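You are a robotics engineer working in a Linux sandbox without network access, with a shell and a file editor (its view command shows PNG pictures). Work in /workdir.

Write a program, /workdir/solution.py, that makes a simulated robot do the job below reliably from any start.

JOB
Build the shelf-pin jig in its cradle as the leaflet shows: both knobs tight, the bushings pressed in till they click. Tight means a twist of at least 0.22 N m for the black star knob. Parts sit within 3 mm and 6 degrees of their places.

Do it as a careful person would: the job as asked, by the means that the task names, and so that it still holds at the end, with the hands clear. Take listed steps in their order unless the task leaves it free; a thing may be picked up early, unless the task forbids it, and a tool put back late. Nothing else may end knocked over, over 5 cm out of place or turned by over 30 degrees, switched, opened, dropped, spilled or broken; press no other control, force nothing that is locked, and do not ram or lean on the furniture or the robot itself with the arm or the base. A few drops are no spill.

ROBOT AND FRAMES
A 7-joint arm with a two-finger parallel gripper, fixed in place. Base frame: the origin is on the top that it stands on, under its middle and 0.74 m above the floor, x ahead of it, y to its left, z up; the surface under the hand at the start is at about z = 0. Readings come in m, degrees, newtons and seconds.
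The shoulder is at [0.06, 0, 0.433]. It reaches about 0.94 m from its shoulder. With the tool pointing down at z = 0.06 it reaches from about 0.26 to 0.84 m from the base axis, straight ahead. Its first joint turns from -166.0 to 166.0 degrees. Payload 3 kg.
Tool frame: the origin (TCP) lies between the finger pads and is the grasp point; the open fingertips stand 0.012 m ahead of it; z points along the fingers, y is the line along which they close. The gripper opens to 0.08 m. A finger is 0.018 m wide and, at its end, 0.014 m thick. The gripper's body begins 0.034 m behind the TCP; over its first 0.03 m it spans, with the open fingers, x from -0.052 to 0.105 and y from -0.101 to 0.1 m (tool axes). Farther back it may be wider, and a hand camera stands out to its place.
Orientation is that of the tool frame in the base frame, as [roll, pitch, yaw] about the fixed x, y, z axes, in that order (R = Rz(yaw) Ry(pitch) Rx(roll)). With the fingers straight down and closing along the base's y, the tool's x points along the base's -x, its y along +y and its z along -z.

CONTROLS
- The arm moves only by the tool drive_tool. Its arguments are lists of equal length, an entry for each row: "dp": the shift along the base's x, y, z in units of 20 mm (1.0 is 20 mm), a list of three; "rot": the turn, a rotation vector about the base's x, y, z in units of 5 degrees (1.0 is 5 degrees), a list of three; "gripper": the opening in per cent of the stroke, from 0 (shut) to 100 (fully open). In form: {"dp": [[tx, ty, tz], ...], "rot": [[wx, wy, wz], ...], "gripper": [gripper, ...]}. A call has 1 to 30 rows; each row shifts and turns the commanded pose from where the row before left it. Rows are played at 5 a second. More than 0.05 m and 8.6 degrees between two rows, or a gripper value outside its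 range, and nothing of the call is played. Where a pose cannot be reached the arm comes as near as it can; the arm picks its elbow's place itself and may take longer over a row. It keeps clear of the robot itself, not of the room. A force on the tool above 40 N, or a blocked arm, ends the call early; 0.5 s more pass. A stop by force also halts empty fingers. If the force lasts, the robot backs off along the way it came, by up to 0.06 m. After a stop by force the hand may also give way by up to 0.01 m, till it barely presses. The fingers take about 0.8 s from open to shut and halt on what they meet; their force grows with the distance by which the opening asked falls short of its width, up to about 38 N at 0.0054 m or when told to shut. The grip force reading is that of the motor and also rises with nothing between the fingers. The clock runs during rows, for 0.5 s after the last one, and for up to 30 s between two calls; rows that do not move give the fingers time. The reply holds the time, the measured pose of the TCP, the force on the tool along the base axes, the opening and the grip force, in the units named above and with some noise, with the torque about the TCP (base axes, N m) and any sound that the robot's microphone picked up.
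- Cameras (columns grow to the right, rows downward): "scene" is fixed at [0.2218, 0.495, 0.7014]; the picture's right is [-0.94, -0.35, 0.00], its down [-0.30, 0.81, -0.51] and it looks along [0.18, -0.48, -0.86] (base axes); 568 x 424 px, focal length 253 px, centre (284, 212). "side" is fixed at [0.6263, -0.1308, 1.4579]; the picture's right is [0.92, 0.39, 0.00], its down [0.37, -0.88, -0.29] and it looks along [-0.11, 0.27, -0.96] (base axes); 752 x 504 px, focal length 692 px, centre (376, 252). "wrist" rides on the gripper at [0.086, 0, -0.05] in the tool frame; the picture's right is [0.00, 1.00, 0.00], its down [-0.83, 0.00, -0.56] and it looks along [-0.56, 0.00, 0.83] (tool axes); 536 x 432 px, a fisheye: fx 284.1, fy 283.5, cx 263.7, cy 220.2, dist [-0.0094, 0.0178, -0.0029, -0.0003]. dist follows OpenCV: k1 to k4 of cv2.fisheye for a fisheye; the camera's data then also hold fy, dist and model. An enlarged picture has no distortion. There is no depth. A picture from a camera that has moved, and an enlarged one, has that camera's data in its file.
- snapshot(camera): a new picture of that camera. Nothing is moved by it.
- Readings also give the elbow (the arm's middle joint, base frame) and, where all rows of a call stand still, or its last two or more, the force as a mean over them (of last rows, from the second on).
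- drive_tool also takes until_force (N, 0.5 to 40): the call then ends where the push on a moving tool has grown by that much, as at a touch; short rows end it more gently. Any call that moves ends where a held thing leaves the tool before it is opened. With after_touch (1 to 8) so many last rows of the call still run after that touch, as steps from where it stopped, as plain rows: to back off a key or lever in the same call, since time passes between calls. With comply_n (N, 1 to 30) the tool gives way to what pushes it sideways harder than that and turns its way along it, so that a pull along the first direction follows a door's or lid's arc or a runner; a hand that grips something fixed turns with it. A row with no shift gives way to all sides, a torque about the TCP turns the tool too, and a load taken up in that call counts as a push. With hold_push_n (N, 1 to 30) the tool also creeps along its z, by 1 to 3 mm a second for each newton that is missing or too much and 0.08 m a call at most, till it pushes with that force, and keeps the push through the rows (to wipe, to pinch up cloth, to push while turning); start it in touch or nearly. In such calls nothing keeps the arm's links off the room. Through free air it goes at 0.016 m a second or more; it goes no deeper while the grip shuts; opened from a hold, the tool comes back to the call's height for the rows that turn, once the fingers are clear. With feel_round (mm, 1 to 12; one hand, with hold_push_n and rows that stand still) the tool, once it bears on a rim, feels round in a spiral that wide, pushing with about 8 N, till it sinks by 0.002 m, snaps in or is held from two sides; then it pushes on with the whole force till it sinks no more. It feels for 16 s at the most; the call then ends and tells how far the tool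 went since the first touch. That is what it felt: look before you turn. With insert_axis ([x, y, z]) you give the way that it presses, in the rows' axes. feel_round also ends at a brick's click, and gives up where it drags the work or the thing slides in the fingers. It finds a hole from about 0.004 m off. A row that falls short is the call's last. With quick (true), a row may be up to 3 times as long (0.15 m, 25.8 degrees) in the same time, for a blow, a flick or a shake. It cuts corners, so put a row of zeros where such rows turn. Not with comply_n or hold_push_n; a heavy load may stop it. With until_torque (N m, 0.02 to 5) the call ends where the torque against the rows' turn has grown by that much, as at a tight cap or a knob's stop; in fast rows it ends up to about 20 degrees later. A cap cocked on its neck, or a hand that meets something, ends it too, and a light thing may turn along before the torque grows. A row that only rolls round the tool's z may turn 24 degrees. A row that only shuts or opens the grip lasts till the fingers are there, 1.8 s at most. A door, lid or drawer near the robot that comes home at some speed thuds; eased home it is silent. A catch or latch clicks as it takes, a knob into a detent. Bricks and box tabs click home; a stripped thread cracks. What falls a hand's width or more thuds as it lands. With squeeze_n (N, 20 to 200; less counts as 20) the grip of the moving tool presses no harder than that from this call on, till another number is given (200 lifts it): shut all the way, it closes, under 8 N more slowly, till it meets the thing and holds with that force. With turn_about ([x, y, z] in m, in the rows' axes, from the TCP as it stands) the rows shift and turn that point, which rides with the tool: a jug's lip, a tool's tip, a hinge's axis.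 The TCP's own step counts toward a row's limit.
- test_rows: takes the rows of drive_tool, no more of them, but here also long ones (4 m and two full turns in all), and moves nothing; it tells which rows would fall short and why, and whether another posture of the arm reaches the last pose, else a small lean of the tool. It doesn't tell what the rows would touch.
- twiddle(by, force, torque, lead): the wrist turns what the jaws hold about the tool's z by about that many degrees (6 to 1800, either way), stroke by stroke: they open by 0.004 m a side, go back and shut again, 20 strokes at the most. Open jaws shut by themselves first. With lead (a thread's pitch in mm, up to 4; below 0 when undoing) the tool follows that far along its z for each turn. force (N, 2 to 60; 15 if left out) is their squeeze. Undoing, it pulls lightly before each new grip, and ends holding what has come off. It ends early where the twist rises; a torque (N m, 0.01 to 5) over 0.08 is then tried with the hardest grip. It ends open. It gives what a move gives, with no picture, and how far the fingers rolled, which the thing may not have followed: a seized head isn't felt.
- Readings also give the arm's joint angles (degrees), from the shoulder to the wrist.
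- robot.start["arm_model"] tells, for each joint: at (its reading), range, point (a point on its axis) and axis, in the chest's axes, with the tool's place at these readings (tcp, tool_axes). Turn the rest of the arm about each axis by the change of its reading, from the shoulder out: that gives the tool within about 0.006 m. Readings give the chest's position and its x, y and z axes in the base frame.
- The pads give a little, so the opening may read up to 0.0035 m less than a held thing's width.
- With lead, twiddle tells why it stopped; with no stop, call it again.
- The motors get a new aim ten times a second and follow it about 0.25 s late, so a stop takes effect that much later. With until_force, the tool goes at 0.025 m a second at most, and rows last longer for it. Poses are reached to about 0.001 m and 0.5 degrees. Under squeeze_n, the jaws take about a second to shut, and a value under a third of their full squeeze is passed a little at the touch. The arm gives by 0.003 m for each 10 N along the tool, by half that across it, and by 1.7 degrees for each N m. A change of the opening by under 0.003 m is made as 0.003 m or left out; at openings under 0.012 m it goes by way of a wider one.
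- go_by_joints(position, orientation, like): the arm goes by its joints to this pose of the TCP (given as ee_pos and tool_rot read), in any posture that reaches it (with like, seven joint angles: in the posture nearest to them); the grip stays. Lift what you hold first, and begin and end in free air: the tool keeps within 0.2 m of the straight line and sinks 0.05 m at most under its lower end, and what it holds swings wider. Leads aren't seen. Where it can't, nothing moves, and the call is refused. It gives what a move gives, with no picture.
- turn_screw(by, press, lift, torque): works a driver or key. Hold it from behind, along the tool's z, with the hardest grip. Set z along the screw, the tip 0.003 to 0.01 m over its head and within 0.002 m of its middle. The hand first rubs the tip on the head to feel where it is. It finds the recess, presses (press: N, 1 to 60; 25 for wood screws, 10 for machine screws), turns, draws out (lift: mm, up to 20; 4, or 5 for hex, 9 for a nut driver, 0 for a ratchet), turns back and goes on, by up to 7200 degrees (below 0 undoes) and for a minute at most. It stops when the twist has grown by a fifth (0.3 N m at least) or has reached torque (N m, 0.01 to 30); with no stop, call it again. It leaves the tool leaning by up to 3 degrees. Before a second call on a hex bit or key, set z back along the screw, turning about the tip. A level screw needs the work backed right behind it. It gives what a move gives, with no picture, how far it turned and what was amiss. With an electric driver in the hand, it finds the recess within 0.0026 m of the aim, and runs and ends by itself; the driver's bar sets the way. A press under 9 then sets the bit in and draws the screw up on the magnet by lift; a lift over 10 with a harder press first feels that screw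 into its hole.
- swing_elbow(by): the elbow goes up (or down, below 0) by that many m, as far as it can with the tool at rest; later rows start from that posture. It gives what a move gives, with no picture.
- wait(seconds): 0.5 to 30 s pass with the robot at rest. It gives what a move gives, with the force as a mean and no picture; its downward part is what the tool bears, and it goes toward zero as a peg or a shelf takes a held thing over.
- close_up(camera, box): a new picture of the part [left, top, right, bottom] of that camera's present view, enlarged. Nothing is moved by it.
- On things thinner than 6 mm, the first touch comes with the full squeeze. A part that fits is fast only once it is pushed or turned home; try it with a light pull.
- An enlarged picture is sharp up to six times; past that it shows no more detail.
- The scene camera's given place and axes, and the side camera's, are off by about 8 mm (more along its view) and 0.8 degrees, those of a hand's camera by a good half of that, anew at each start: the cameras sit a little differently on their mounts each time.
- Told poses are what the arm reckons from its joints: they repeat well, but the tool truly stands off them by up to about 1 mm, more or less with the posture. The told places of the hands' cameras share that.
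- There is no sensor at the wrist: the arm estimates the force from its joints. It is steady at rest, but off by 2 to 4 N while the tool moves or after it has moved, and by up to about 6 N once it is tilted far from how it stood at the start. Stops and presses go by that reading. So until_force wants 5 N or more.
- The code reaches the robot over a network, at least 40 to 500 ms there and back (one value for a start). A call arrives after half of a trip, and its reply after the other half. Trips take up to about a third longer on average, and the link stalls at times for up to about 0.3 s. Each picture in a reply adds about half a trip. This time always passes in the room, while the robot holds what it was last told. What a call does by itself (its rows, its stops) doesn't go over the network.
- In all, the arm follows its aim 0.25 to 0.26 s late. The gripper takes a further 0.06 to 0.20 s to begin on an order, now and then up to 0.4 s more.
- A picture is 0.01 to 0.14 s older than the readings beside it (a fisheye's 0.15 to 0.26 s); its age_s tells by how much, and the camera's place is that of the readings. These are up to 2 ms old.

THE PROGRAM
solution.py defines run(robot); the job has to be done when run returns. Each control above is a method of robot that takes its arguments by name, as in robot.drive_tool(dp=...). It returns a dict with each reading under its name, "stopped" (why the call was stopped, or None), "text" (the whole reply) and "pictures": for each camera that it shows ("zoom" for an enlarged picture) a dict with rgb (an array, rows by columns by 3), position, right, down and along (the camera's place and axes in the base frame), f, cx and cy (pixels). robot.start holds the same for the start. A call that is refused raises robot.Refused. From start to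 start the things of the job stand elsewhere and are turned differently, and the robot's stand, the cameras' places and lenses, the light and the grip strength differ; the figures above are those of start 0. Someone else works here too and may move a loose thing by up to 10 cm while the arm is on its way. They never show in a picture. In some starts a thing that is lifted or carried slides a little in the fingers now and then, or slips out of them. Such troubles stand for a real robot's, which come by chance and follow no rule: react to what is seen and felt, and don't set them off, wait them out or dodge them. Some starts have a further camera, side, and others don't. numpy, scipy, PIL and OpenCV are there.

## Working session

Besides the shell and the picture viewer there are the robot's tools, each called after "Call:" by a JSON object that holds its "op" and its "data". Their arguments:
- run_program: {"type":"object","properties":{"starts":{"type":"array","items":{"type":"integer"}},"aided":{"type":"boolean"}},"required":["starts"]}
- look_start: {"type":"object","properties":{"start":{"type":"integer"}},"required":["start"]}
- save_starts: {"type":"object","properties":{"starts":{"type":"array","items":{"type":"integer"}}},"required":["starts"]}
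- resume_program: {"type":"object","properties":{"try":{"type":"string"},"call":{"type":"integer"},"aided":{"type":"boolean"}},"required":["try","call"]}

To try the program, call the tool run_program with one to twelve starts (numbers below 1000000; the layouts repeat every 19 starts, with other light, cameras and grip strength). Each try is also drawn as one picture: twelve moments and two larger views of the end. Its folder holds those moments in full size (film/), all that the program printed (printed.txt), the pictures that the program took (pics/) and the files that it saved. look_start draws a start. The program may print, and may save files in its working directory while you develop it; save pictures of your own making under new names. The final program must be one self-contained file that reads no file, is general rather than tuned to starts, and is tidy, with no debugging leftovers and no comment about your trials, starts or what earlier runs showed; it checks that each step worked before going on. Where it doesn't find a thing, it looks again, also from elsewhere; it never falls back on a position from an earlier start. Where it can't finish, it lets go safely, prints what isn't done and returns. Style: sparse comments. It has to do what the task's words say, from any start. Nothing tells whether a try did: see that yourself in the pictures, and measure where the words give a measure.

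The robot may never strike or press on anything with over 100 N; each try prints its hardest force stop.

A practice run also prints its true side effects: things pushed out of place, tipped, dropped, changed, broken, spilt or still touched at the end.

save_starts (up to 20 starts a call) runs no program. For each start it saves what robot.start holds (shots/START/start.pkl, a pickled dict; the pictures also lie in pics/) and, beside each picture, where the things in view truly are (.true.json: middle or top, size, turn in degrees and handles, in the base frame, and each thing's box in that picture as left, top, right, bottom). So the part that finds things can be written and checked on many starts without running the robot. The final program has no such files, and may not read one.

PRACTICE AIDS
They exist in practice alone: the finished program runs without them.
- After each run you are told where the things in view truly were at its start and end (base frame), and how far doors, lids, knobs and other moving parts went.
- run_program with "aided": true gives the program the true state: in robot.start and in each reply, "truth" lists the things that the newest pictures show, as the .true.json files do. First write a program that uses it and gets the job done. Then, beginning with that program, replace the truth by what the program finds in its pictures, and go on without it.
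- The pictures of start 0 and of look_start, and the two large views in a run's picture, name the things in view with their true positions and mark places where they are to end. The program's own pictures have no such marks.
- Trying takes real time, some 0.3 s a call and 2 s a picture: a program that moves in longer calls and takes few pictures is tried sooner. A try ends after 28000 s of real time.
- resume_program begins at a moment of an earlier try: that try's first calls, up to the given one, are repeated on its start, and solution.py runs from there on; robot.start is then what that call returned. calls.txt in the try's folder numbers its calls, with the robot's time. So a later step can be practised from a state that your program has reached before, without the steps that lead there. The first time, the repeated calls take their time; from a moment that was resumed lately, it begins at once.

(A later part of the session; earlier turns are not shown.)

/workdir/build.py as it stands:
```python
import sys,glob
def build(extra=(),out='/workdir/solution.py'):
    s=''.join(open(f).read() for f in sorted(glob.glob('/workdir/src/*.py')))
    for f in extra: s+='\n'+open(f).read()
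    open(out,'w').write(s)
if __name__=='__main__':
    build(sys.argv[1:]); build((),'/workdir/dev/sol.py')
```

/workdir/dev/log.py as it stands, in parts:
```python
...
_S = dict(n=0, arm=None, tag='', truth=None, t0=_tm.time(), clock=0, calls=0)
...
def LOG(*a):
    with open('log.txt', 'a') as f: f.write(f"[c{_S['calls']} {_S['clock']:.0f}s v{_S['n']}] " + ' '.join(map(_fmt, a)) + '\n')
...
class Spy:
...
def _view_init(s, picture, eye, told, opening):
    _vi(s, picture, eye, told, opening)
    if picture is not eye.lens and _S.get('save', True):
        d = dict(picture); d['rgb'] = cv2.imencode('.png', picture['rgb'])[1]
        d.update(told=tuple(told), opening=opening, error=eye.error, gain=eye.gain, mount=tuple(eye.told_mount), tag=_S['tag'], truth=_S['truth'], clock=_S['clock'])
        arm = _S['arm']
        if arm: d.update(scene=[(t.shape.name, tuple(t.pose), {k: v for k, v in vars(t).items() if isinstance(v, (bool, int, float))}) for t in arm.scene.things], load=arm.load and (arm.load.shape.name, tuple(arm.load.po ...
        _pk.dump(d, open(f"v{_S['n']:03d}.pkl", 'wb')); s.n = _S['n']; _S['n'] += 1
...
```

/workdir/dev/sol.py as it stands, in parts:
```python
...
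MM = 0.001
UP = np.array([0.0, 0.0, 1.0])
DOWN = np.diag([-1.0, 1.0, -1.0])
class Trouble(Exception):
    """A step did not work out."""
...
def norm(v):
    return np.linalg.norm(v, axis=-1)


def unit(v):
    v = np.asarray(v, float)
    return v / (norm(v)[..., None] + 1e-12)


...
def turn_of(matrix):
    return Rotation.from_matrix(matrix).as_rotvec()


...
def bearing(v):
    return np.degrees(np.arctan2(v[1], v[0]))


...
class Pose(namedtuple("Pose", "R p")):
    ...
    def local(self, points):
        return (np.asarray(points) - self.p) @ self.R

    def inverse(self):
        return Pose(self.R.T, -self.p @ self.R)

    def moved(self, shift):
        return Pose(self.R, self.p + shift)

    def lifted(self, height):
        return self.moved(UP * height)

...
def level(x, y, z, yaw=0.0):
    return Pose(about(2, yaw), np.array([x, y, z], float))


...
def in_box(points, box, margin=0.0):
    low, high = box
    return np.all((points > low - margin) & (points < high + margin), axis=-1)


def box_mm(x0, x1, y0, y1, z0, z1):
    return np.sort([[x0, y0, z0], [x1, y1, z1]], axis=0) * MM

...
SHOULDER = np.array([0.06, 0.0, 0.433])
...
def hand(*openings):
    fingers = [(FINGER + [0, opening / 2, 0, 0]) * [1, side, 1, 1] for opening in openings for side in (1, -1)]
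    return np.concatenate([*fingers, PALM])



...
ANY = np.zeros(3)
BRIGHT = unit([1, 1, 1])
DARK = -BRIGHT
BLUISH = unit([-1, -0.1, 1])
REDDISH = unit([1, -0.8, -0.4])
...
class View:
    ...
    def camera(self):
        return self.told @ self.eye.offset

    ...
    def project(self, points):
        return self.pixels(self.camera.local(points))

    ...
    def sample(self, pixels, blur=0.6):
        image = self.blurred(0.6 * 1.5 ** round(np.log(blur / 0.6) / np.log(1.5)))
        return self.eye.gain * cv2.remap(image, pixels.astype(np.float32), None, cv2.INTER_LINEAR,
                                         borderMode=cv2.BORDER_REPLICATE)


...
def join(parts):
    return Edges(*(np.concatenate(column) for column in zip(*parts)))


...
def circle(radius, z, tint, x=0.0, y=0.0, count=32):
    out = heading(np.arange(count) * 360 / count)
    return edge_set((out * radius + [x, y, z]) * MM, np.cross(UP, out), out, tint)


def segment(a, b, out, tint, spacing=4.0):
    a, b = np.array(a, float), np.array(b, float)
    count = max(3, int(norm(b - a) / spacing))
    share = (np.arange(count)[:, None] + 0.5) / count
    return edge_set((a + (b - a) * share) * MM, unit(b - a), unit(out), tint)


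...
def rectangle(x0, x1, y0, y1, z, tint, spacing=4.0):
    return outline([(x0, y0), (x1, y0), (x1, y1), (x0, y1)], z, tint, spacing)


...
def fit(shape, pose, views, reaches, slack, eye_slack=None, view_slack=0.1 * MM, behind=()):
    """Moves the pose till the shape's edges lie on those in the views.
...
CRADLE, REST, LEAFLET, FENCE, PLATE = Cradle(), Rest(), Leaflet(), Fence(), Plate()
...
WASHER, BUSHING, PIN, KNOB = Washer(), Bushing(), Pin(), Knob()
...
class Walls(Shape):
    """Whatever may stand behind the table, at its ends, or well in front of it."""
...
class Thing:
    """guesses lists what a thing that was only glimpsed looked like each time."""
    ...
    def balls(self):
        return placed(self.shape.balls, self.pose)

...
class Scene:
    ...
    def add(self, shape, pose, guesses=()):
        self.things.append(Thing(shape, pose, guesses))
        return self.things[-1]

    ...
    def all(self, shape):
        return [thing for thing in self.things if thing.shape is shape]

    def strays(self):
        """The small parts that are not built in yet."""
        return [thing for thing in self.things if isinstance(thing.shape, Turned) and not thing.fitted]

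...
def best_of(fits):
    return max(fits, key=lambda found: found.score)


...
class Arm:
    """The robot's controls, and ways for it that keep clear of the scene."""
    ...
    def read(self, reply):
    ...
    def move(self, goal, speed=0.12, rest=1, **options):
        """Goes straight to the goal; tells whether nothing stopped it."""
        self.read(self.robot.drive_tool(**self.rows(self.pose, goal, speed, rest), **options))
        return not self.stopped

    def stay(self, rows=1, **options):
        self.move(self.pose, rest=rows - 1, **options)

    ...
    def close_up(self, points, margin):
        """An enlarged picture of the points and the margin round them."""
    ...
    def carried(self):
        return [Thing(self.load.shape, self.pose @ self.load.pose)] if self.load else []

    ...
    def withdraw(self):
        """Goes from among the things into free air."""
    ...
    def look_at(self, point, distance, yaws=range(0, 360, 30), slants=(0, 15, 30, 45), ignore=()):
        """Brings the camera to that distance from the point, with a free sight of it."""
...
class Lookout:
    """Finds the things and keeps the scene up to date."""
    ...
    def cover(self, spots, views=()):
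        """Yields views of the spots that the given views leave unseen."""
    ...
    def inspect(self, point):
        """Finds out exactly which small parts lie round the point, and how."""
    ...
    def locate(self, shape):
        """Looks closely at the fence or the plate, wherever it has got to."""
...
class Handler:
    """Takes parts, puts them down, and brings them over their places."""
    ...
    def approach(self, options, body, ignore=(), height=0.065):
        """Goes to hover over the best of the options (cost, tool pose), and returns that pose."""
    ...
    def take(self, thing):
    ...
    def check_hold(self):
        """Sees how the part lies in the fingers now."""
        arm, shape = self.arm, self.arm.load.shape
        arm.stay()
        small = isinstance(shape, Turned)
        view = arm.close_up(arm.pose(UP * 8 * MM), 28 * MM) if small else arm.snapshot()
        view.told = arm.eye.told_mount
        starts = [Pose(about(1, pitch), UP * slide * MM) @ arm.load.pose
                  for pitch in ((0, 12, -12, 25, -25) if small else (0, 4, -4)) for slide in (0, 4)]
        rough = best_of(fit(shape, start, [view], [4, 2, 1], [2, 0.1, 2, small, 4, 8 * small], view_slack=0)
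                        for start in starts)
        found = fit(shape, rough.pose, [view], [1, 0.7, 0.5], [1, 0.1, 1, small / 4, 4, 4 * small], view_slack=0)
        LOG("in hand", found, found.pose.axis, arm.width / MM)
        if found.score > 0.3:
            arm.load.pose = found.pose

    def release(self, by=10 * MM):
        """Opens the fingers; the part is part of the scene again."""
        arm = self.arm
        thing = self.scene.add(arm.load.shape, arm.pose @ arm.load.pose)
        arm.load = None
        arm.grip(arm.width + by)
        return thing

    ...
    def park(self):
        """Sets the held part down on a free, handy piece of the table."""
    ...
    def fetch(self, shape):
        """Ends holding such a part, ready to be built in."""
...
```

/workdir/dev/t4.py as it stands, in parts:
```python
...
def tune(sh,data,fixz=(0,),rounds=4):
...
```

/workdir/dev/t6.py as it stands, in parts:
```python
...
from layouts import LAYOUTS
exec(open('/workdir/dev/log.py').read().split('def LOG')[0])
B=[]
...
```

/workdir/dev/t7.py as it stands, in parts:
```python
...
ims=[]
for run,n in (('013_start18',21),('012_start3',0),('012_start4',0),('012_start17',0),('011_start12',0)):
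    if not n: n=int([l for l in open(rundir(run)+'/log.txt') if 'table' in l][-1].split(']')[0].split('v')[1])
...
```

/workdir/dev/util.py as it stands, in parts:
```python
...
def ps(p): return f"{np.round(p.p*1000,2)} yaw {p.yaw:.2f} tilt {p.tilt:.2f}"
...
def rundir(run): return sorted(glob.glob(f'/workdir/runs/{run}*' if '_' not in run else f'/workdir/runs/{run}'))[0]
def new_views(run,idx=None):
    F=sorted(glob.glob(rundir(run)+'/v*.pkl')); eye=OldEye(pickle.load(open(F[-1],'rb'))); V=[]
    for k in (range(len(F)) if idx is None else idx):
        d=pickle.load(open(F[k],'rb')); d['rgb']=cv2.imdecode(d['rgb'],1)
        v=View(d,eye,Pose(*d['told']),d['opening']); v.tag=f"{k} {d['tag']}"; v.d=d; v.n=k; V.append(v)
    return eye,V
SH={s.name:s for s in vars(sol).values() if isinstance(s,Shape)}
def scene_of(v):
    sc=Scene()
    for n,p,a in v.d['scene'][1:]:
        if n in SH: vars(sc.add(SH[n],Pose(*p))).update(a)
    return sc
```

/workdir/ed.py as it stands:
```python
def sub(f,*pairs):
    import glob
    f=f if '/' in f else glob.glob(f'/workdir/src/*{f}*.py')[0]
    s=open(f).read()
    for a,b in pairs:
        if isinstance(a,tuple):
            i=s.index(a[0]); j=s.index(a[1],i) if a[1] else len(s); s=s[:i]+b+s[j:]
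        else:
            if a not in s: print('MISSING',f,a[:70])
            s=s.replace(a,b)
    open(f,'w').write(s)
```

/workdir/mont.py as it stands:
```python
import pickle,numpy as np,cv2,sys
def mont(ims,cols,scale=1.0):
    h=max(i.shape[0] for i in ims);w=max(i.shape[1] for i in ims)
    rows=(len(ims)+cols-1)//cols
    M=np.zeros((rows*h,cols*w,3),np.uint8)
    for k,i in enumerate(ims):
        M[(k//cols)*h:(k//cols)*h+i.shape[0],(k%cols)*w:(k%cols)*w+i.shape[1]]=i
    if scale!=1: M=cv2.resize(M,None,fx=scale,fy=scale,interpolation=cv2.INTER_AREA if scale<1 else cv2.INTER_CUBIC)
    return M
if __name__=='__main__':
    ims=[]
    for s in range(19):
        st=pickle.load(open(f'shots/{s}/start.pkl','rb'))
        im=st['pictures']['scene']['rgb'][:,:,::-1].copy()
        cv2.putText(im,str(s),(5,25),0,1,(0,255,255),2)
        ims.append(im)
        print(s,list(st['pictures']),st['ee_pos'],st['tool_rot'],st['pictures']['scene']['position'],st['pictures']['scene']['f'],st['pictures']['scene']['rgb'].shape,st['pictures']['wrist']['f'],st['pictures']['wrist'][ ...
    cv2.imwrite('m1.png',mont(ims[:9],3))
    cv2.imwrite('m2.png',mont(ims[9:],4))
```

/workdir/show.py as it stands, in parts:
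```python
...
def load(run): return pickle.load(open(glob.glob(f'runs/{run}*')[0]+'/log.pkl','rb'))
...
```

View /workdir/m1.png

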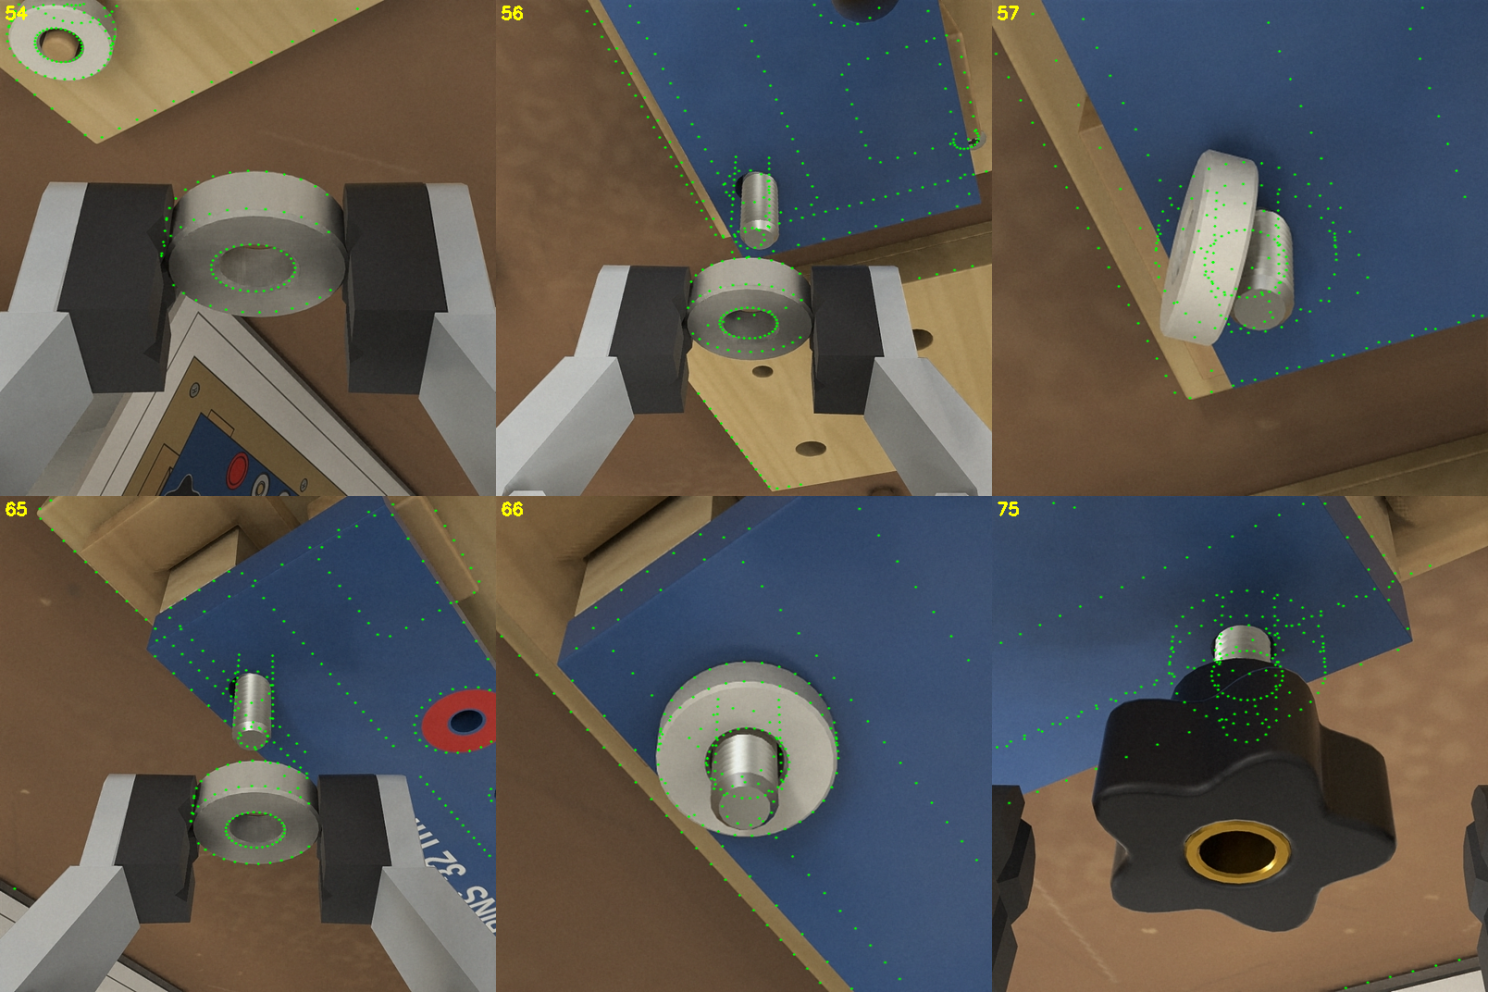

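```bash
cd /workdir/dev && cat t4.py | head -40; python3 - <<'EOF'
from util import *
eye,V=new_views('014_start18',[53,54,66,65,46])
ims=[]
for v in V[:4]:
    im=v.rgb[:,:,::-1]; print(v.n,im.shape,v.f)
def crop(v,p,h,s=480):
    u=v.project(np.array(p)); k=v.f[0]*h/norm(v.camera.p-p)
    return cv2.resize(cv2.getRectSubPix(v.rgb[:,:,::-1].copy(),(int(2*k),int(2*k)),tuple(map(float,u))),(s,s),interpolation=cv2.INTER_CUBIC)
ims=[crop(V[0],[.2986,-.19,.027],.016),crop(V[2],[.333,-.022,.056],.016)]
im=V[4].rgb[:,:,::-1]; ims.append(cv2.resize(im,None,fx=480/im.shape[0],fy=480/im.shape[0]))
cv2.imwrite('/workdir/m1.png',np.hstack(ims))
EOF
```

```text
# tune the rims of a turned shape on fitted instances
import sys; sys.path.insert(0,'/workdir/dev')
from util import *
def tune(sh,data,fixz=(0,),rounds=4):
    rims=[list(r) for r in sh.rims]
    for it in range(rounds):
        data=[(fit(sh,p,V,[1.5,1,.7],[3,3,3,5,5,5],view_slack=0.3*MM).pose,V) for p,V in data]
        A=[[] for _ in rims]
        for p,V in data:
            for v in V:
                ax=unit(p.p-v.camera.p); q=fit(sh,p,[v],[.7],[.5,.5,.5,0,0,0]).pose; d=q.p-p.p; q=p.moved(d-ax*(d@ax))
                for k,(r,z,t) in enumerate(rims):
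                    class S:
                        def visible(s,c):
                            e=circle(r,z,t,count=64); s.e=select(e,~sh.hides(e.point,c)); s.e=select(s.e,v.shows(q(s.e.point))); return s.e
                    o=S(); res=search_edges(v,o,q,0.7*MM)
                    if res is None: continue
                    place,w=nearest_peaks(res[0],np.zeros(len(res[0])),6); J=res[1][:,:3]*MM; n=norm(J)
                    A[k].append(np.c_[np.sum(J*(o.e.out@q.R.T),1)/n,J@q.axis/n,place/n,w])
        out=[]
        for k,a in enumerate(A):
            if not a: continue
            a=np.concatenate(a); x=np.zeros(2)
            for _ in range(8):
                w=a[:,3]**2/(1+((a[:,2]-a[:,:2]@x)/.12)**2)**2; x=np.linalg.solve(a[:,:2].T@(a[:,:2]*w[:,None])+.5*np.eye(2),a[:,:2].T@(w*a[:,2]))
            rims[k][0]+=x[0]; rims[k][1]+=x[1]; out.append(f"({rims[k][0]:.2f},{rims[k][1]:.2f}|w{a[:,3].mean():.2f} n{len(a)})")
        sh.rims=rims; sh.__init__()
    print(sh.name,' '.join(out)); print('   ',[f"{p.p[2]*1000:.1f}/{p.tilt:.1f}" for p,V in data])
if __name__=='__main__':
    R=pickle.load(open('dev/parts.pkl','rb'))
    for sh in (BUSHING,KNOB,WASHER,PIN): tune(sh,[(Pose(*p),new_views(run,idx)[1]) for run,idx,n,p in R if n==sh.name])
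53 (536, 536, 3) [1134.3 1134.3]
54 (536, 536, 3) [866.8 866.8]
66 (536, 536, 3) [1480.2 1480.2]
65 (536, 536, 3) [614.4 614.4]
```

View /workdir/m1.png

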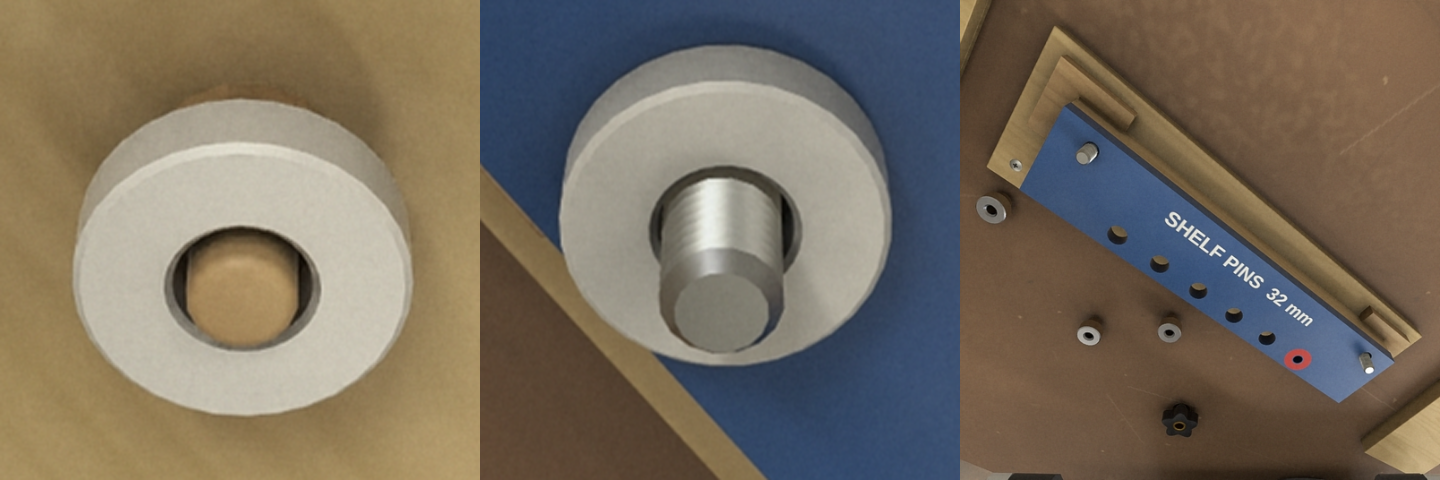

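```bash
cd /workdir/dev && cat > t8.py <<'EOF'
from util import *
class Stud(Turned):
    name='stud'; rims=[(2.85,0,ANY)]; sides=[(4,-12,-2.2,ANY)]
S=Stud()
class Ring(Turned):
    sides=[]; cylinders=[(0,0,0.1,-1,-0.9)]
    def __init__(s,r,t): s.rims=[(r,0,t)]; super().__init__()
for run,A,B,P in (('014_start18',[35,37,46,48,55,56,57],[35,37,46,48,64,65,66],[46,48]),):
    eye,V=new_views(run); sc=scene_of(V[60]); F=sc.all(FENCE)[0].pose; PL=sc.all(PLATE)[0].pose
    for x,idx in ((-118,A),(118,B)):
        for ii in (idx[:2],idx[2:4],idx[4:],idx):
            vs=[V[k] for k in ii]
            f=best_of(fit(S,F@level(x*MM,0,z*MM),vs,[2,1,.6,.4],[3,3,5,0,0,0],view_slack=0.05*MM) for z in (39,40,41,42,43,44))
            print(x,ii,ps(F.inverse()@f.pose),round(f.score,2))
    for idx,base in (([46,48],PL),([39,41],scene_of(V[42]).all(PLATE)[0].pose)):
        vs=[V[k] for k in idx]
        for h,rs,t in [(h,np.arange(5,8,.1),DARK) for h in PLATE.bushing_holes]+[(PLATE.pin_hole,np.arange(8,12,.1),REDDISH),(PLATE.pin_hole,np.arange(3,6,.1),-REDDISH),(PLATE.pin_hole,np.arange(2.5,4.6,.1),unit([0,-.5,-1]))]+[(h,np.arange(4,6,.1),DARK) for h in PLATE.stud_holes]:
            r,f=max(((r,fit(Ring(r,t),base@level(h[0]*MM,h[1]*MM,6*MM),vs,[2,1,.6],[3,3,3,0,0,0],view_slack=0.05*MM)) for r in rs),key=lambda a:a[1].score)
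            print(h,round(r,2),ps(base.inverse()@f.pose),round(f.score,2))
EOF
python3 t8.py
```

```text
-118 [35, 37] [-118.32   -0.62   39.94] yaw 0.00 tilt 0.00 0.8
-118 [46, 48] [-118.12    0.12   40.25] yaw 0.00 tilt 0.00 0.8
-118 [55, 56, 57] [-118.18   -1.95   40.79] yaw 0.00 tilt 0.00 0.71
-118 [35, 37, 46, 48, 55, 56, 57] [-118.29   -0.46   39.65] yaw 0.00 tilt 0.00 0.55
118 [35, 37] [118.3   -0.28  40.12] yaw 0.00 tilt 0.00 0.79
118 [46, 48] [118.38   0.61  39.88] yaw 0.00 tilt 0.00 0.88
118 [64, 65, 66] [118.33   0.17  41.07] yaw 0.00 tilt 0.00 0.79
118 [35, 37, 46, 48, 64, 65, 66] [117.89   0.51  40.55] yaw 0.00 tilt 0.00 0.72
(-80, -16) 6.2 [-80.1  -17.09   5.96] yaw 0.00 tilt 0.00 0.78
(-48, -16) 6.2 [-48.11 -17.09   5.96] yaw 0.00 tilt 0.00 0.73
(-16, -16) 6.2 [-16.01 -17.11   5.87] yaw 0.00 tilt 0.00 0.75
(16, -16) 6.3 [ 16.   -17.11   5.73] yaw 0.00 tilt 0.00 0.77
(48, -16) 6.2 [ 48.09 -17.12   5.79] yaw 0.00 tilt 0.00 0.75
(80, -16) 10.4 [ 80.13 -17.01   6.05] yaw 0.00 tilt 0.00 0.9
(80, -16) 4.5 [ 80.15 -17.02   6.01] yaw 0.00 tilt 0.00 0.91
(80, -16) 3.4 [ 80.2  -17.06   5.81] yaw 0.00 tilt 0.00 0.9
(-118, 18) 5.0 [-118.34   17.17    4.93] yaw 0.00 tilt 0.00 0.46
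(118, 18) 4.3 [118.14  18.58   6.09] yaw 0.00 tilt 0.00 0.53
(-80, -16) 6.2 [-80.27 -16.14   5.66] yaw 0.00 tilt 0.00 0.96
(-48, -16) 6.2 [-48.19 -16.15   5.65] yaw 0.00 tilt 0.00 0.96
(-16, -16) 6.2 [-16.09 -16.17   5.68] yaw 0.00 tilt 0.00 0.96
(16, -16) 6.2 [ 15.98 -16.22   5.71] yaw 0.00 tilt 0.00 0.96
(48, -16) 6.2 [ 48.09 -16.22   5.73] yaw 0.00 tilt 0.00 0.96
(80, -16) 10.4 [ 80.2  -16.24   5.99] yaw 0.00 tilt 0.00 0.92
(80, -16) 4.4 [ 80.21 -16.24   5.93] yaw 0.00 tilt 0.00 0.92
(80, -16) 3.4 [ 80.17 -16.25   5.71] yaw 0.00 tilt 0.00 0.91
(-118, 18) 4.5 [-118.34   19.1     4.91] yaw 0.00 tilt 0.00 0.95
(118, 18) 4.5 [118.37  18.77   5.16] yaw 0.00 tilt 0.00 0.94
```

```bash
cd /workdir/dev && python3 - <<'EOF'
from util import *
ims=[]
for run,k in (('014_start18',8),('014_start18',54),('012_start3',6)):
    eye,V=new_views(run,[k]); v=V[0]; v.told=eye.told_mount; print(v.opening,v.dist is None,eye.error[:3]*1000)
    # rectify onto plane x=9mm
    y=np.arange(-4,30,0.08); z=np.arange(16,-22,-0.08)
    P=np.stack(np.broadcast_arrays(9.0,y+v.opening/2/MM,z[:,None]),-1)*MM
    im=np.uint8(np.clip(255*(v.sample(v.project(P))/255)**0.6,0,255))[:,:,::-1].copy()
    for a in range(0,30,5): cv2.line(im,(int((a+4)/.08),0),(int((a+4)/.08),12),(0,255,0)); cv2.putText(im,str(a),(int((a+4)/.08),24),0,.4,(0,255,0))
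    for a in range(-20,16,4): cv2.line(im,(0,int((16-a)/.08)),(12,int((16-a)/.08)),(0,255,0)); cv2.putText(im,str(a),(14,int((16-a)/.08)),0,.4,(0,255,0))
    ims.append(im)
cv2.imwrite('/workdir/m1.png',np.hstack(ims))
EOF
```

```text
0.0801 False [ 3.79 -2.26 -0.92]
0.021 True [ 3.79 -2.26 -0.92]
0.08 False [-0.82 -2.87  4.35]
```

View /workdir/m1.png

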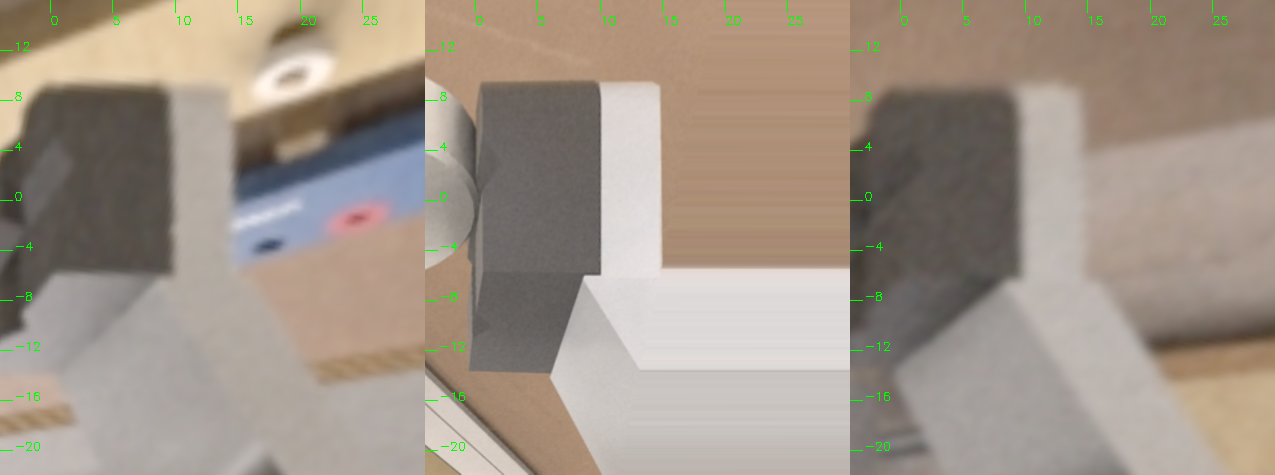

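```bash
cd /workdir/dev && cat > t9.py <<'EOF'
from util import *
class Tips(Shape):
    boxes=[box_mm(0,1,0,1,50,51)]
    def __init__(s,w):
        super().__init__()
        s.fixed_edges=join([e for k in(1,-1) for e in (segment([9,k*(w+9.7),-5],[9,k*(w+9.7),8.5],[0,k,0],DARK,1),segment([9,k*(w+14.6),-5],[9,k*(w+14.6),8.5],[0,k,0],ANY,1),segment([9,k*(w+1),9.3],[9,k*(w+14),9.3],[0,0,1],ANY,1))])
for run in sys.argv[1:]:
    eye,V=new_views(run); W=[v for v in V if v.dist is not None and v.opening>0.079][:12]
    for v in W: v.told=eye.told_mount
    R=[fit(Tips(40),level(0,0,0),[v],[3,1.5,1],[3,3,3,3,0,3],view_slack=0) for v in W]
    A=np.array([np.r_[f.pose.p/MM,np.degrees(turn_of(f.pose.R)),f.score] for f in R]); print(run,np.median(A,0),A.std(0)[:3],eye.error[:3]/MM,np.degrees(eye.error[3:]),eye.told_mount.p/MM)
EOF
python3 t9.py 014_start18 013_start18 012_start3 012_start4 012_start17 011_start12 009_start6 009_start1
```

```text
014_start18 [0. 0. 0. 0. 0. 0. 0.] [0. 0. 0.] [ 3.79 -2.26 -0.92] [-0.35 -0.72  0.44] [ 86.72   1.43 -50.49]
013_start18 [0. 0. 0. 0. 0. 0. 0.] [0. 0. 0.] [ 3.79 -2.33 -0.98] [-0.36 -0.71  0.42] [ 86.75   1.41 -50.5 ]
012_start3 [0. 0. 0. 0. 0. 0. 0.] [0. 0. 0.] [-0.82 -2.87  4.35] [-0.01  0.08  0.26] [ 86.75   1.38 -50.5 ]
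012_start4 [0. 0. 0. 0. 0. 0. 0.] [0. 0. 0.] [-2.19  0.66 -4.02] [ 0.2   0.64 -0.3 ] [ 86.74   1.41 -50.43]
012_start17 [0. 0. 0. 0. 0. 0. 0.] [0. 0. 0.] [1.17 1.7  4.91] [-0.07 -0.18 -0.44] [ 86.76   1.44 -50.5 ]
011_start12 [0. 0. 0. 0. 0. 0. 0.] [0. 0. 0.] [-3.09 -1.48  1.35] [ 0.38 -0.13  0.15] [ 86.77   1.35 -50.51]
009_start6 [0. 0. 0. 0. 0. 0. 0.] [0. 0. 0.] [-1.41 -2.84  8.26] [-0.24 -0.53 -0.14] [ 86.76   1.38 -50.48]
009_start1 [0. 0. 0. 0. 0. 0. 0.] [0. 0. 0.] [ 3.79  1.5  -3.28] [ 0.22  0.3  -0.55] [ 86.76   1.34 -50.48]
```

```bash
cd /workdir/dev && sed -i 's/for v in W: v.told=eye.told_mount/for v in W: v.told=eye.told_mount; v.opening=1/; s/,eye.error\[:3\]\/MM,np.degrees(eye.error\[3:\]),eye.told_mount.p\/MM//' t9.py && python3 t9.py 014_start18 013_start18 012_start3 012_start4 012_start17 011_start12 009_start6 009_start1
```

```text
014_start18 [-0.27  0.56  0.47  0.26 -0.    0.79  0.84] [0.03 0.08 0.02]
013_start18 [-0.18  0.62  0.41  0.22 -0.    0.74  0.83] [0.03 0.08 0.02]
012_start3 [-0.56  0.57  0.38  0.09  0.    0.62  0.81] [0.04 0.1  0.03]
012_start4 [-0.35 -0.45  0.35  0.02 -0.   -0.29  0.83] [0.04 0.09 0.04]
012_start17 [-0.47 -0.15  0.1   0.11  0.    0.01  0.83] [0.03 0.06 0.04]
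011_start12 [-0.79 -0.07  0.45  0.3  -0.    0.28  0.79] [0.03 0.14 0.06]
009_start6 [-0.49  0.46  0.21  0.18  0.    0.59  0.86] [0.02 0.08 0.07]
009_start1 [-0.59 -0.02 -0.13  0.2   0.    0.06  0.77] [0.08 0.1  0.09]
```

```bash
cd /workdir && python3 - <<'EOF'
from ed import sub
sub('g_survey',('''        for yaw in bearing(cradle.pose.p - SHOULDER) + np.array([185, 95, 5, -85]):
            if any(arm.look_at(cradle.pose.p, distance, [yaw], (32, 20, 8, -5)) for distance in (0.3, 0.4)):
''','''        for yaw, x in zip(bearing(cradle.pose.p - SHOULDER) + np.array([185, 95, 5, -85]), (0.08, -0.08) * 2):
            if any(arm.look_at(cradle.pose([x, 0, 0]), distance, [yaw], (32, 20, 8, -5)) for distance in (0.27, 0.38)):
'''))
sub('d_shapes',(('    stud_holes = [(-118, 18)','class Turned'),'''    stud_holes = [(-118, 19), (118, 19)]
    bushing_holes = [(x, -16) for x in (-80, -48, -16, 16, 48)]
    pin_hole = (80, -16)
    boxes = [box_mm(-140, 140, -29, 29, -6, 6)]
    rim = rectangle(-140, 140, -29, 29, 0, BLUISH, 8)
    fixed_edges = join([circle(10.4, 6.1, REDDISH, *pin_hole, 24), circle(4.45, 6.1, -REDDISH, *pin_hole, 12)]
                       + [circle(6.2, 5.8, DARK, *hole, 20) for hole in bushing_holes]
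                       + [circle(4.5, 5.2, DARK, *hole, 16) for hole in stud_holes])

    def edges(self, camera):
        facing = np.sign(np.sum(self.rim.out * (camera - self.rim.point), 1))
        return join([self.fixed_edges, self.rim._replace(point=self.rim.point - np.outer(facing, UP) * 5.8 * MM)])


'''),
('rims = [(11, 2.4, BRIGHT), (11, -2.6, ANY), (5, 3, DARK)]','rims = [(10.85, 2.7, ANY), (10.85, -2.7, ANY), (4.9, 2.9, ANY)]'),
('circle(3, 40, ANY, x, 0, 12)','circle(2.85, 40, ANY, x, 0, 16)'))
sub('i_job',('level(0, -18 * MM, 19 * MM)','level(0, -19 * MM, 19 * MM)'))
EOF
cd dev; python3 - <<'EOF'
from util import *
from t4 import tune
eye,V=new_views('014_start18')
def inhand(k,x):
    v=V[k]; v.told=eye.told_mount; p=Pose(DOWN,np.array([x,0,7.7])*MM)
    f=fit(WASHER,p,[v],[2,1,.7,.5],[2,1,2,.3,4,0],view_slack=0); print(k,ps(f.pose),round(f.score,2)); return f.pose
D=[(inhand(k,x),[V[k]]) for k,x in((54,-.3),(55,-.3),(63,.5),(64,.5))]
D+=[(level(.2986,-.19,.0294),[V[53]]),(level(.344,-.2208,.0295),[V[62]]),(fit(WASHER,level(.333,-.022,.053),[V[66]],[3,2,1],[3,3,.1,0,0,0]).pose,[V[66]])]
tune(WASHER,D)
[(inhand(k,x),[V[k]]) for k,x in((54,-.3),(55,-.3),(63,.5),(64,.5))]
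for idx,k in (([46,48],60),([39,41],42)):
    p=scene_of(V[k]).all(PLATE)[0].pose; f=fit(PLATE,p,[V[i] for i in idx],[3,2,1.5,1],[3,3,3,5,2,2],view_slack=.3*MM); print(ps(f.pose),f.score)
EOF
```

```text
54 [-0.24  0.44  7.26] yaw 180.00 tilt 179.55 0.56
55 [-0.32  0.56  7.3 ] yaw -180.00 tilt 179.51 0.61
63 [0.86 0.46 7.58] yaw -180.00 tilt 179.87 0.6
64 [0.82 0.51 7.61] yaw 180.00 tilt 179.93 0.6
washer (10.91,2.51|w0.81 n396) (10.88,-2.52|w0.91 n207) (5.01,3.02|w0.78 n448)
    ['6.9/179.2', '6.9/179.2', '7.4/179.2', '7.3/179.3', '30.8/0.4', '30.7/0.5', '54.9/0.2']
54 [0.26 0.51 6.94] yaw 180.00 tilt 179.06 0.67
55 [0.24 0.5  6.96] yaw 180.00 tilt 179.13 0.71
63 [1.1  0.49 7.43] yaw 180.00 tilt 179.42 0.69
64 [1.24 0.52 7.33] yaw 180.00 tilt 179.46 0.69
[395.67  78.94  44.73] yaw -130.50 tilt 1.22 0.6207274885312583
[ 171.06 -260.71   18.82] yaw -26.84 tilt 1.38 0.8243468441758244
```

```bash
cd /workdir && python3 - <<'EOF'
from ed import sub
sub('d_shapes',('rims = [(10.85, 2.7, ANY), (10.85, -2.7, ANY), (4.9, 2.9, ANY)]','rims = [(11, 2.5, ANY), (11, -2.5, ANY), (5.05, 3, ANY)]'))
sub('h_handling',('[2, 0.1, 2, small, 4, 8 * small]','[2, 0.3, 2, small, 4, 8 * small]'),('[1, 0.1, 1, small / 4, 4, 4 * small]','[1, 0.3, 1, small / 4, 4, 4 * small]'))
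sub('dev/log.py',("        if arm: d.update(scene=[(t.shape.name, tuple(t.pose), {k: v for k, v in vars(t).items() if isinstance(v, (bool, int, float))})","        if arm: d.update(calls=_S['calls'], top=arm.scene.walls and arm.scene.walls.shape.top, asked=arm.opening, scene=[(t.shape.name, tuple(t.pose), dict({k: v for k, v in vars(t).items() if isinstance(v, (bool, int, float))}, guesses=[g.name for g in t.guesses]))"))
sub('dev/util.py',("        if n in SH: vars(sc.add(SH[n],Pose(*p))).update(a)","        if n in SH: vars(sc.add(SH[n],Pose(*p))).update(dict(a,guesses=[SH[g] for g in a.get('guesses',())]))\n        if n=='walls' and 'top' in v.d: sc.walls=sc.add(Walls(v.d['top']),Pose(*p))"))
EOF
cat > src/i_job.py <<'EOF'

# ---------------------------------------------------------------- the job

FENCE_SEAT = level(0, 18.85 * MM, 25 * MM)
PLATE_SEAT = level(0, -19 * MM, 19 * MM)


class Job:
    def __init__(self, robot):
        self.scene = Scene()
        self.arm = Arm(robot, self.scene)
        self.lookout = Lookout(self.arm)
        self.handler = Handler(self.arm, self.lookout)

    def steps(self):
        step = functools.partial
        return [("finding the parts", self.lookout.survey),
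                ("the fence", self.set_fence),
                ("the guide plate", self.set_plate),
                *((f"washer {k}", step(self.set_washer, x)) for k, x in enumerate(FENCE.studs, 1)),
                *((f"knob {k}", step(self.set_knob, x)) for k, x in enumerate(FENCE.studs, 1)),
                *((f"bushing {k}", step(self.set_bushing, hole)) for k, hole in enumerate(PLATE.bushing_holes, 1)),
                ("the index pin", self.set_pin)]

    def attempt(self, step):
        for _ in range(6):
            try:
                self.arm.withdraw()
                step()
                return True
            except Trouble as trouble:
                LOG("TROUBLE", trouble)
                print(f"Trouble: {trouble}.")
        return False

    def build(self, steps):
        while steps and self.attempt(steps[0][1]):
            LOG("DONE", steps[0][0])
            steps.pop(0)
        if steps:
            print("Not done: " + ", ".join(name for name, _ in steps) + ".")

    def seat_on(self, shape, x, y, z):
        return self.scene.all(shape)[0].pose @ level(x * MM, y * MM, z * MM)

    def clear_cradle(self):
        """Takes away the small parts that the fence and the plate would meet or cover."""
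        cradle, scene = self.lookout.cradle.pose, self.scene

        def in_the_way():
            return [thing for thing in scene.strays()
                    if in_box(cradle.local(thing.balls[:, :3]), box_mm(-146, 146, -38, 38, 0, 99)).any()]

        for _ in range(8):
            if not in_the_way():
                return
            if self.arm.load:
                self.handler.park()
            self.lookout.inspect(in_the_way()[0].pose.p)
            for thing in [thing for thing in in_the_way() if not thing.guesses][:1]:
                self.handler.take(thing)
                self.handler.park()
        raise Trouble("the cradle could not be cleared")

    def bring(self, seat, yaws, height):
        """Brings the held part over its seat; returns the seat, turned as the part will go in."""
        arm = self.arm
        options = [(0, seat @ level(0, 0, 3 * MM, yaw) @ arm.load.pose.inverse()) for yaw in yaws]
        tool = self.handler.approach(options, hand(arm.width, arm.width + 8 * MM), height=height)
        LOG("bring", tool, arm.joints)
        return Pose((tool @ arm.load.pose).R, seat.p)

    def aim(self, pose, speed=0.05, **options):
        """Moves the held part to the pose."""
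        done = self.arm.move(pose @ self.arm.load.pose.inverse(), speed, **options)
        LOG("  aim", (self.arm.carried()[0].pose.p - pose.p) / MM, np.degrees(turn_of(self.arm.carried()[0].pose.R @ pose.R.T)), self.arm.force)
        return done

    def height_over(self, seat):
        return self.arm.carried()[0].pose.p[2] - seat.p[2]

    def lower(self, seat, entry):
        """Lets the held part down; where it lands on the rim, entry above its seat, it feels its way in."""
        self.aim(seat.lifted(entry + 4 * MM), 0.03)
        self.aim(seat.lifted(-1 * MM), 0.01, until_force=7)
        if self.height_over(seat) > entry - 4 * MM:
            self.arm.stay(2, hold_push_n=8, feel_round=4, insert_axis=[0, 0, -1])
            LOG("  felt", (self.arm.carried()[0].pose.p - seat.p) / MM)

    def let_go(self, seat, by):
        thing = self.handler.release(by)
        self.arm.withdraw()
        return thing

    def set_fence(self):
        self.clear_cradle()
        self.handler.fetch(FENCE)
        seat = self.bring(self.lookout.cradle.pose @ FENCE_SEAT, (0, 180), 0.11)
        self.aim(seat.lifted(35 * MM), 0.1)
        self.lower(seat, 11 * MM)
        self.let_go(seat, 14 * MM)
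        fence = self.lookout.locate(FENCE)
        if abs((self.lookout.cradle.pose.inverse() @ fence.pose).yaw) > 90:
            fence.pose = fence.pose @ level(0, 0, 0, 180)
        LOG("fence in cradle", self.lookout.cradle.pose.inverse() @ fence.pose)
        fence.pose = level(*fence.pose.p[:2], FENCE_SEAT.p[2], fence.pose.yaw)
        fence.fitted = True

    def set_plate(self):
        self.handler.fetch(PLATE)
        seat = self.bring(self.scene.all(FENCE)[0].pose @ PLATE_SEAT, (0,), 0.1)
        self.handler.check_hold()
        self.aim(seat.lifted(50 * MM), 0.1)
        self.lower(seat, 27 * MM)
        self.let_go(seat, 14 * MM)
        plate = self.lookout.locate(PLATE)
        LOG("plate on fence", self.scene.all(FENCE)[0].pose.inverse() @ plate.pose)
        plate.pose = level(*plate.pose.p[:2], seat.p[2], plate.pose.yaw)
        plate.fitted = True

    def line_up(self, shape, base, place, entry):
        """Holds such a part just over its place on the base; returns the seat as seen from there."""
        arm = self.arm
        self.handler.fetch(shape)
        seat = self.bring(self.seat_on(base, *place), range(0, 360, 15), 0.07)
        mouth, base = seat.p + UP * (entry + shape.bounds[0, 2]), self.scene.all(base)[0]
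        arm.stay()
        views = [arm.close_up(mouth, 25 * MM)]
        self.aim(seat.lifted(entry + 16 * MM), 0.08, rest=2)
        views.append(arm.close_up(mouth, 25 * MM))
        self.handler.check_hold()
        others = [thing for thing in self.scene.things if thing.fitted and thing is not base] + arm.carried()
        found = fit(base.shape, base.pose, views, [3, 1.5, 0.7], [2, 2, 0.3, 0, 0, 0], view_slack=0.05 * MM, behind=others)
        LOG("target", (found.pose.p - base.pose.p) / MM, found.score)
        return seat.moved(found.pose.p - base.pose.p)

    def confirm(self, seat):
        """Lets go, and looks whether the part sits in its seat."""
        arm = self.arm
        thing = self.let_go(seat, 8 * MM)
        arm.stay()
        found = fit(thing.shape, seat, [arm.close_up(seat.p, 30 * MM)], [3, 1.5, 1], [0.5, 0.5, 2, 1, 1, 0])
        LOG("confirm", (found.pose.p - seat.p) / MM, found.pose.tilt, found.score)
        thing.pose, thing.fitted = seat, True

    def set_washer(self, x):
        seat = self.line_up(WASHER, FENCE, (x, 0, 28), 15 * MM)
        self.lower(seat, 15 * MM)
        self.confirm(seat)

    def set_knob(self, x):
        arm = self.arm
        seat = self.line_up(KNOB, FENCE, (x, 0, 42), 9 * MM)
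        self.aim(seat.lifted(13 * MM), 0.03)
        self.aim(seat, 0.008, until_force=6)
        load, arm.load = arm.load, None
        for _ in range(4):
            arm.read(arm.robot.twiddle(by=1200, torque=0.35, lead=1.25, force=20))
            if arm.stopped:
                break
        arm.load = load
        self.confirm(seat)

    def set_bushing(self, hole):
        seat = self.line_up(BUSHING, PLATE, (*hole, 6), 11 * MM)
        self.aim(seat.lifted(15 * MM), 0.03)
        self.aim(seat, 0.008, until_force=6)
        self.aim(seat.lifted(-10 * MM), 0.006, until_force=28)
        self.confirm(seat)

    def set_pin(self):
        seat = self.line_up(PIN, PLATE, (*PLATE.pin_hole, 12), 12 * MM)
        self.lower(seat, 12 * MM)
        self.confirm(seat)


def run(robot):
    job = Job(robot)
    job.build(job.steps())
EOF
cat > dev/main.py <<'EOF'
_run = run
def run(robot):
    try: _run(Spy(robot))
    except Exception: LOG(_tb.format_exc()); print('EXC')
EOF
cat > dev/resume.py <<'EOF'
# resume.py run view first_step [extra files]: builds a solution that restores the state saved with that view
from util import *
run,k,first=sys.argv[1],int(sys.argv[2]),int(sys.argv[3])
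d=pickle.load(open(sorted(glob.glob(rundir(run)+'/v*.pkl'))[k],'rb'))
st={a:d[a] for a in('scene','load','error','gain','mount','top','asked')}
open('/workdir/dev/_res.py','w').write(f'''
_ST=_pk.loads({pickle.dumps(st)!r})
_ji=Job.__init__; _js=Job.steps
def _job_init(j,robot):
    _ji(j,robot); a=j.arm; SH={{s.name:s for s in list(globals().values()) if isinstance(s,Shape)}}
    a.eye.error=_ST['error']; a.eye.gain=_ST['gain']; m=Pose(*_ST['mount']); a.eye.mounts=[np.r_[m.p,turn_of(m.R)]]*30; a.eye.told_mount=m
    for n,p,at in _ST['scene'][1:]:
        if n in SH: vars(j.scene.add(SH[n],Pose(*p))).update(dict(at,guesses=[SH[g] for g in at['guesses']]))
        if n=='walls': j.scene.walls=j.scene.add(Walls(_ST['top']),Pose(*p))
    j.lookout.cradle=j.scene.all(CRADLE)[0]; a.opening=_ST['asked']
    if _ST['load']: a.load=Thing(SH[_ST['load'][0]],Pose(*_ST['load'][1]))
Job.__init__=_job_init
Job.steps=lambda j:_js(j)[{first}:]
''')
build.build(['/workdir/dev/log.py','/workdir/dev/_res.py',*sys.argv[4:],'/workdir/dev/main.py']); print('call',d['calls'])
EOF
python3 build.py dev/log.py dev/main.py
```

```text
(no output)
```

Call:
{"op": "run_program", "data": {"starts": [18]}}

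```text
start 18: the program ran to its end; ended at 260 s after 186 calls; force stops 0; side effects: pin jig washer is still touched; picture: runs/015_start18/film.png
truly, at the start (base frame, m): studded maple fence middle [0.435, 0.002, 0.027], turned 55.0 degrees; blue guide plate middle [0.171, -0.259, 0.018], turned -26.0 degrees; red index pin middle [0.691, 0.175, 0.018], turned -50.0 degrees; white nylon washer middle [0.299, -0.19, 0.029], turned -125.0 degrees; white nylon washer middle [0.344, -0.221, 0.029], turned -125.0 degrees; steel drill bushing middle [0.609, 0.106, 0.011], turned 113.0 degrees; steel drill bushing middle [0.332, 0.198, 0.011], turned -103.0 degrees; steel drill bushing middle [0.687, 0.355, 0.011], turned -133.0 degrees; steel drill bushing middle [0.335, 0.131, 0.011], turned 31.0 degrees; steel drill bushing middle [0.439, 0.243, 0.011], turned -52.0 degrees; black star knob middle [0.222, 0.13, 0.011], turned -152.0 degrees; black star knob middle [0.389, 0.068, 0.023], turned 4.0 degrees; knob holder middle [0.262, -0.164, 0.017], turned -125.0 degrees; jig leaflet middle [0.676, -0.071, 0.133], turned -133.0 degrees; plate rest middle [0.171, -0.259, 0.006], turned -116.0 degrees
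truly, at the end (base frame, m): studded maple fence middle [0.409, 0.068, 0.039], turned 50.0 degrees; blue guide plate middle [0.396, 0.079, 0.044], turned -130.0 degrees; red index pin middle [0.691, 0.175, 0.018], turned -50.0 degrees; white nylon washer middle [0.3, -0.19, 0.099], turned -125.0 degrees; white nylon washer middle [0.344, -0.221, 0.029], turned -125.0 degrees; steel drill bushing middle [0.609, 0.106, 0.011], turned 113.0 degrees; steel drill bushing middle [0.332, 0.198, 0.011], turned -103.0 degrees; steel drill bushing middle [0.687, 0.355, 0.011], turned -133.0 degrees; steel drill bushing middle [0.335, 0.131, 0.011], turned 31.0 degrees; steel drill bushing middle [0.439, 0.243, 0.011], turned -52.0 degrees; black star knob middle [0.222, 0.13, 0.011], turned -152.0 degrees; black star knob middle [0.319, 0.422, 0.011], turned 84.0 degrees; knob holder middle [0.262, -0.164, 0.017], turned -125.0 degrees; plate rest middle [0.171, -0.259, 0.006], turned -116.0 degrees; jig leaflet middle [0.676, -0.071, 0.133], turned -133.0 degrees
Trouble: there is no room for the hand.
Trouble: there is no room for the hand.
Trouble: there is no room for the hand.
Trouble: there is no room for the hand.
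Trouble: there is no room for the hand.
Trouble: there is no room for the hand.
Not done: washer 1, washer 2, knob 1, knob 2, bushing 1, bushing 2, bushing 3, bushing 4, bushing 5, the index pin.
```

```bash
cd /workdir && grep  "calib\|in cradle\|on fence\|felt\|feel\|in hand\|gripped" runs/015_start18/log.txt | cut -c1-250; cd dev; python3 t9.py 015_start18
```

```text
[c42 61s v16] calibration [395.21  79.17  -0.04] yaw -130.01 tilt 0.0 score 0.79 4 [ 2.08 -1.95 -0.89] [-0.28 -0.36  0.06]
[c42 61s v16] calibration [395.2   79.17  -0.07] yaw -130.01 tilt 0.0 score 0.79 4 [ 2.08 -1.97 -0.86] [-0.28 -0.36  0.07]
[c77 122s v26] gripped 33.3 [ 0.69 -0.66 10.7 ] yaw 162.08 tilt 179.0
[c81 126s v27] in hand [ 0.45 -1.24 10.98] yaw 161.10 tilt 179.0 score 0.59 [-0.   -0.02 -1.  ] 33.3
[c105 156s v33] gripped 21.9 [0.64 0.02 8.21] yaw -179.88 tilt 179.8
[c109 160s v34] in hand [ 0.06 -0.21  7.08] yaw -180.00 tilt 180.0 score 0.54 [ 0. -0. -1.] 21.9
[c125 179s v38] fence in cradle [-0.57 18.96 25.9 ] yaw -0.02 tilt 1.0
[c141 201s v43] gripped 57.9 [-0.2   0.13  7.51] yaw 179.80 tilt 179.9
[c145 204s v44] in hand [ 0.22 -1.04  6.98] yaw 180.00 tilt 179.7 score 0.68 [-0.01  0.   -1.  ] 57.9
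[c152 215s v45] in hand [ 0.23 -1.07  6.91] yaw 180.00 tilt 179.7 score 0.65 [-0.01  0.   -1.  ] 57.9
[c166 233s v49] plate on fence [  0.51 -17.78  19.92] yaw -0.05 tilt 1.5
[c182 256s v54] gripped 21 [-0.36 -0.    6.62] yaw -143.90 tilt 178.9
[c186 259s v55] in hand [-0.11 -0.33  6.29] yaw -143.99 tilt 179.6 score 0.70 [ 0.01 -0.01 -1.  ] 21
015_start18 [-0.54 -0.28  0.45  0.15 -0.    0.27  0.82] [0.03 0.08 0.03]
```

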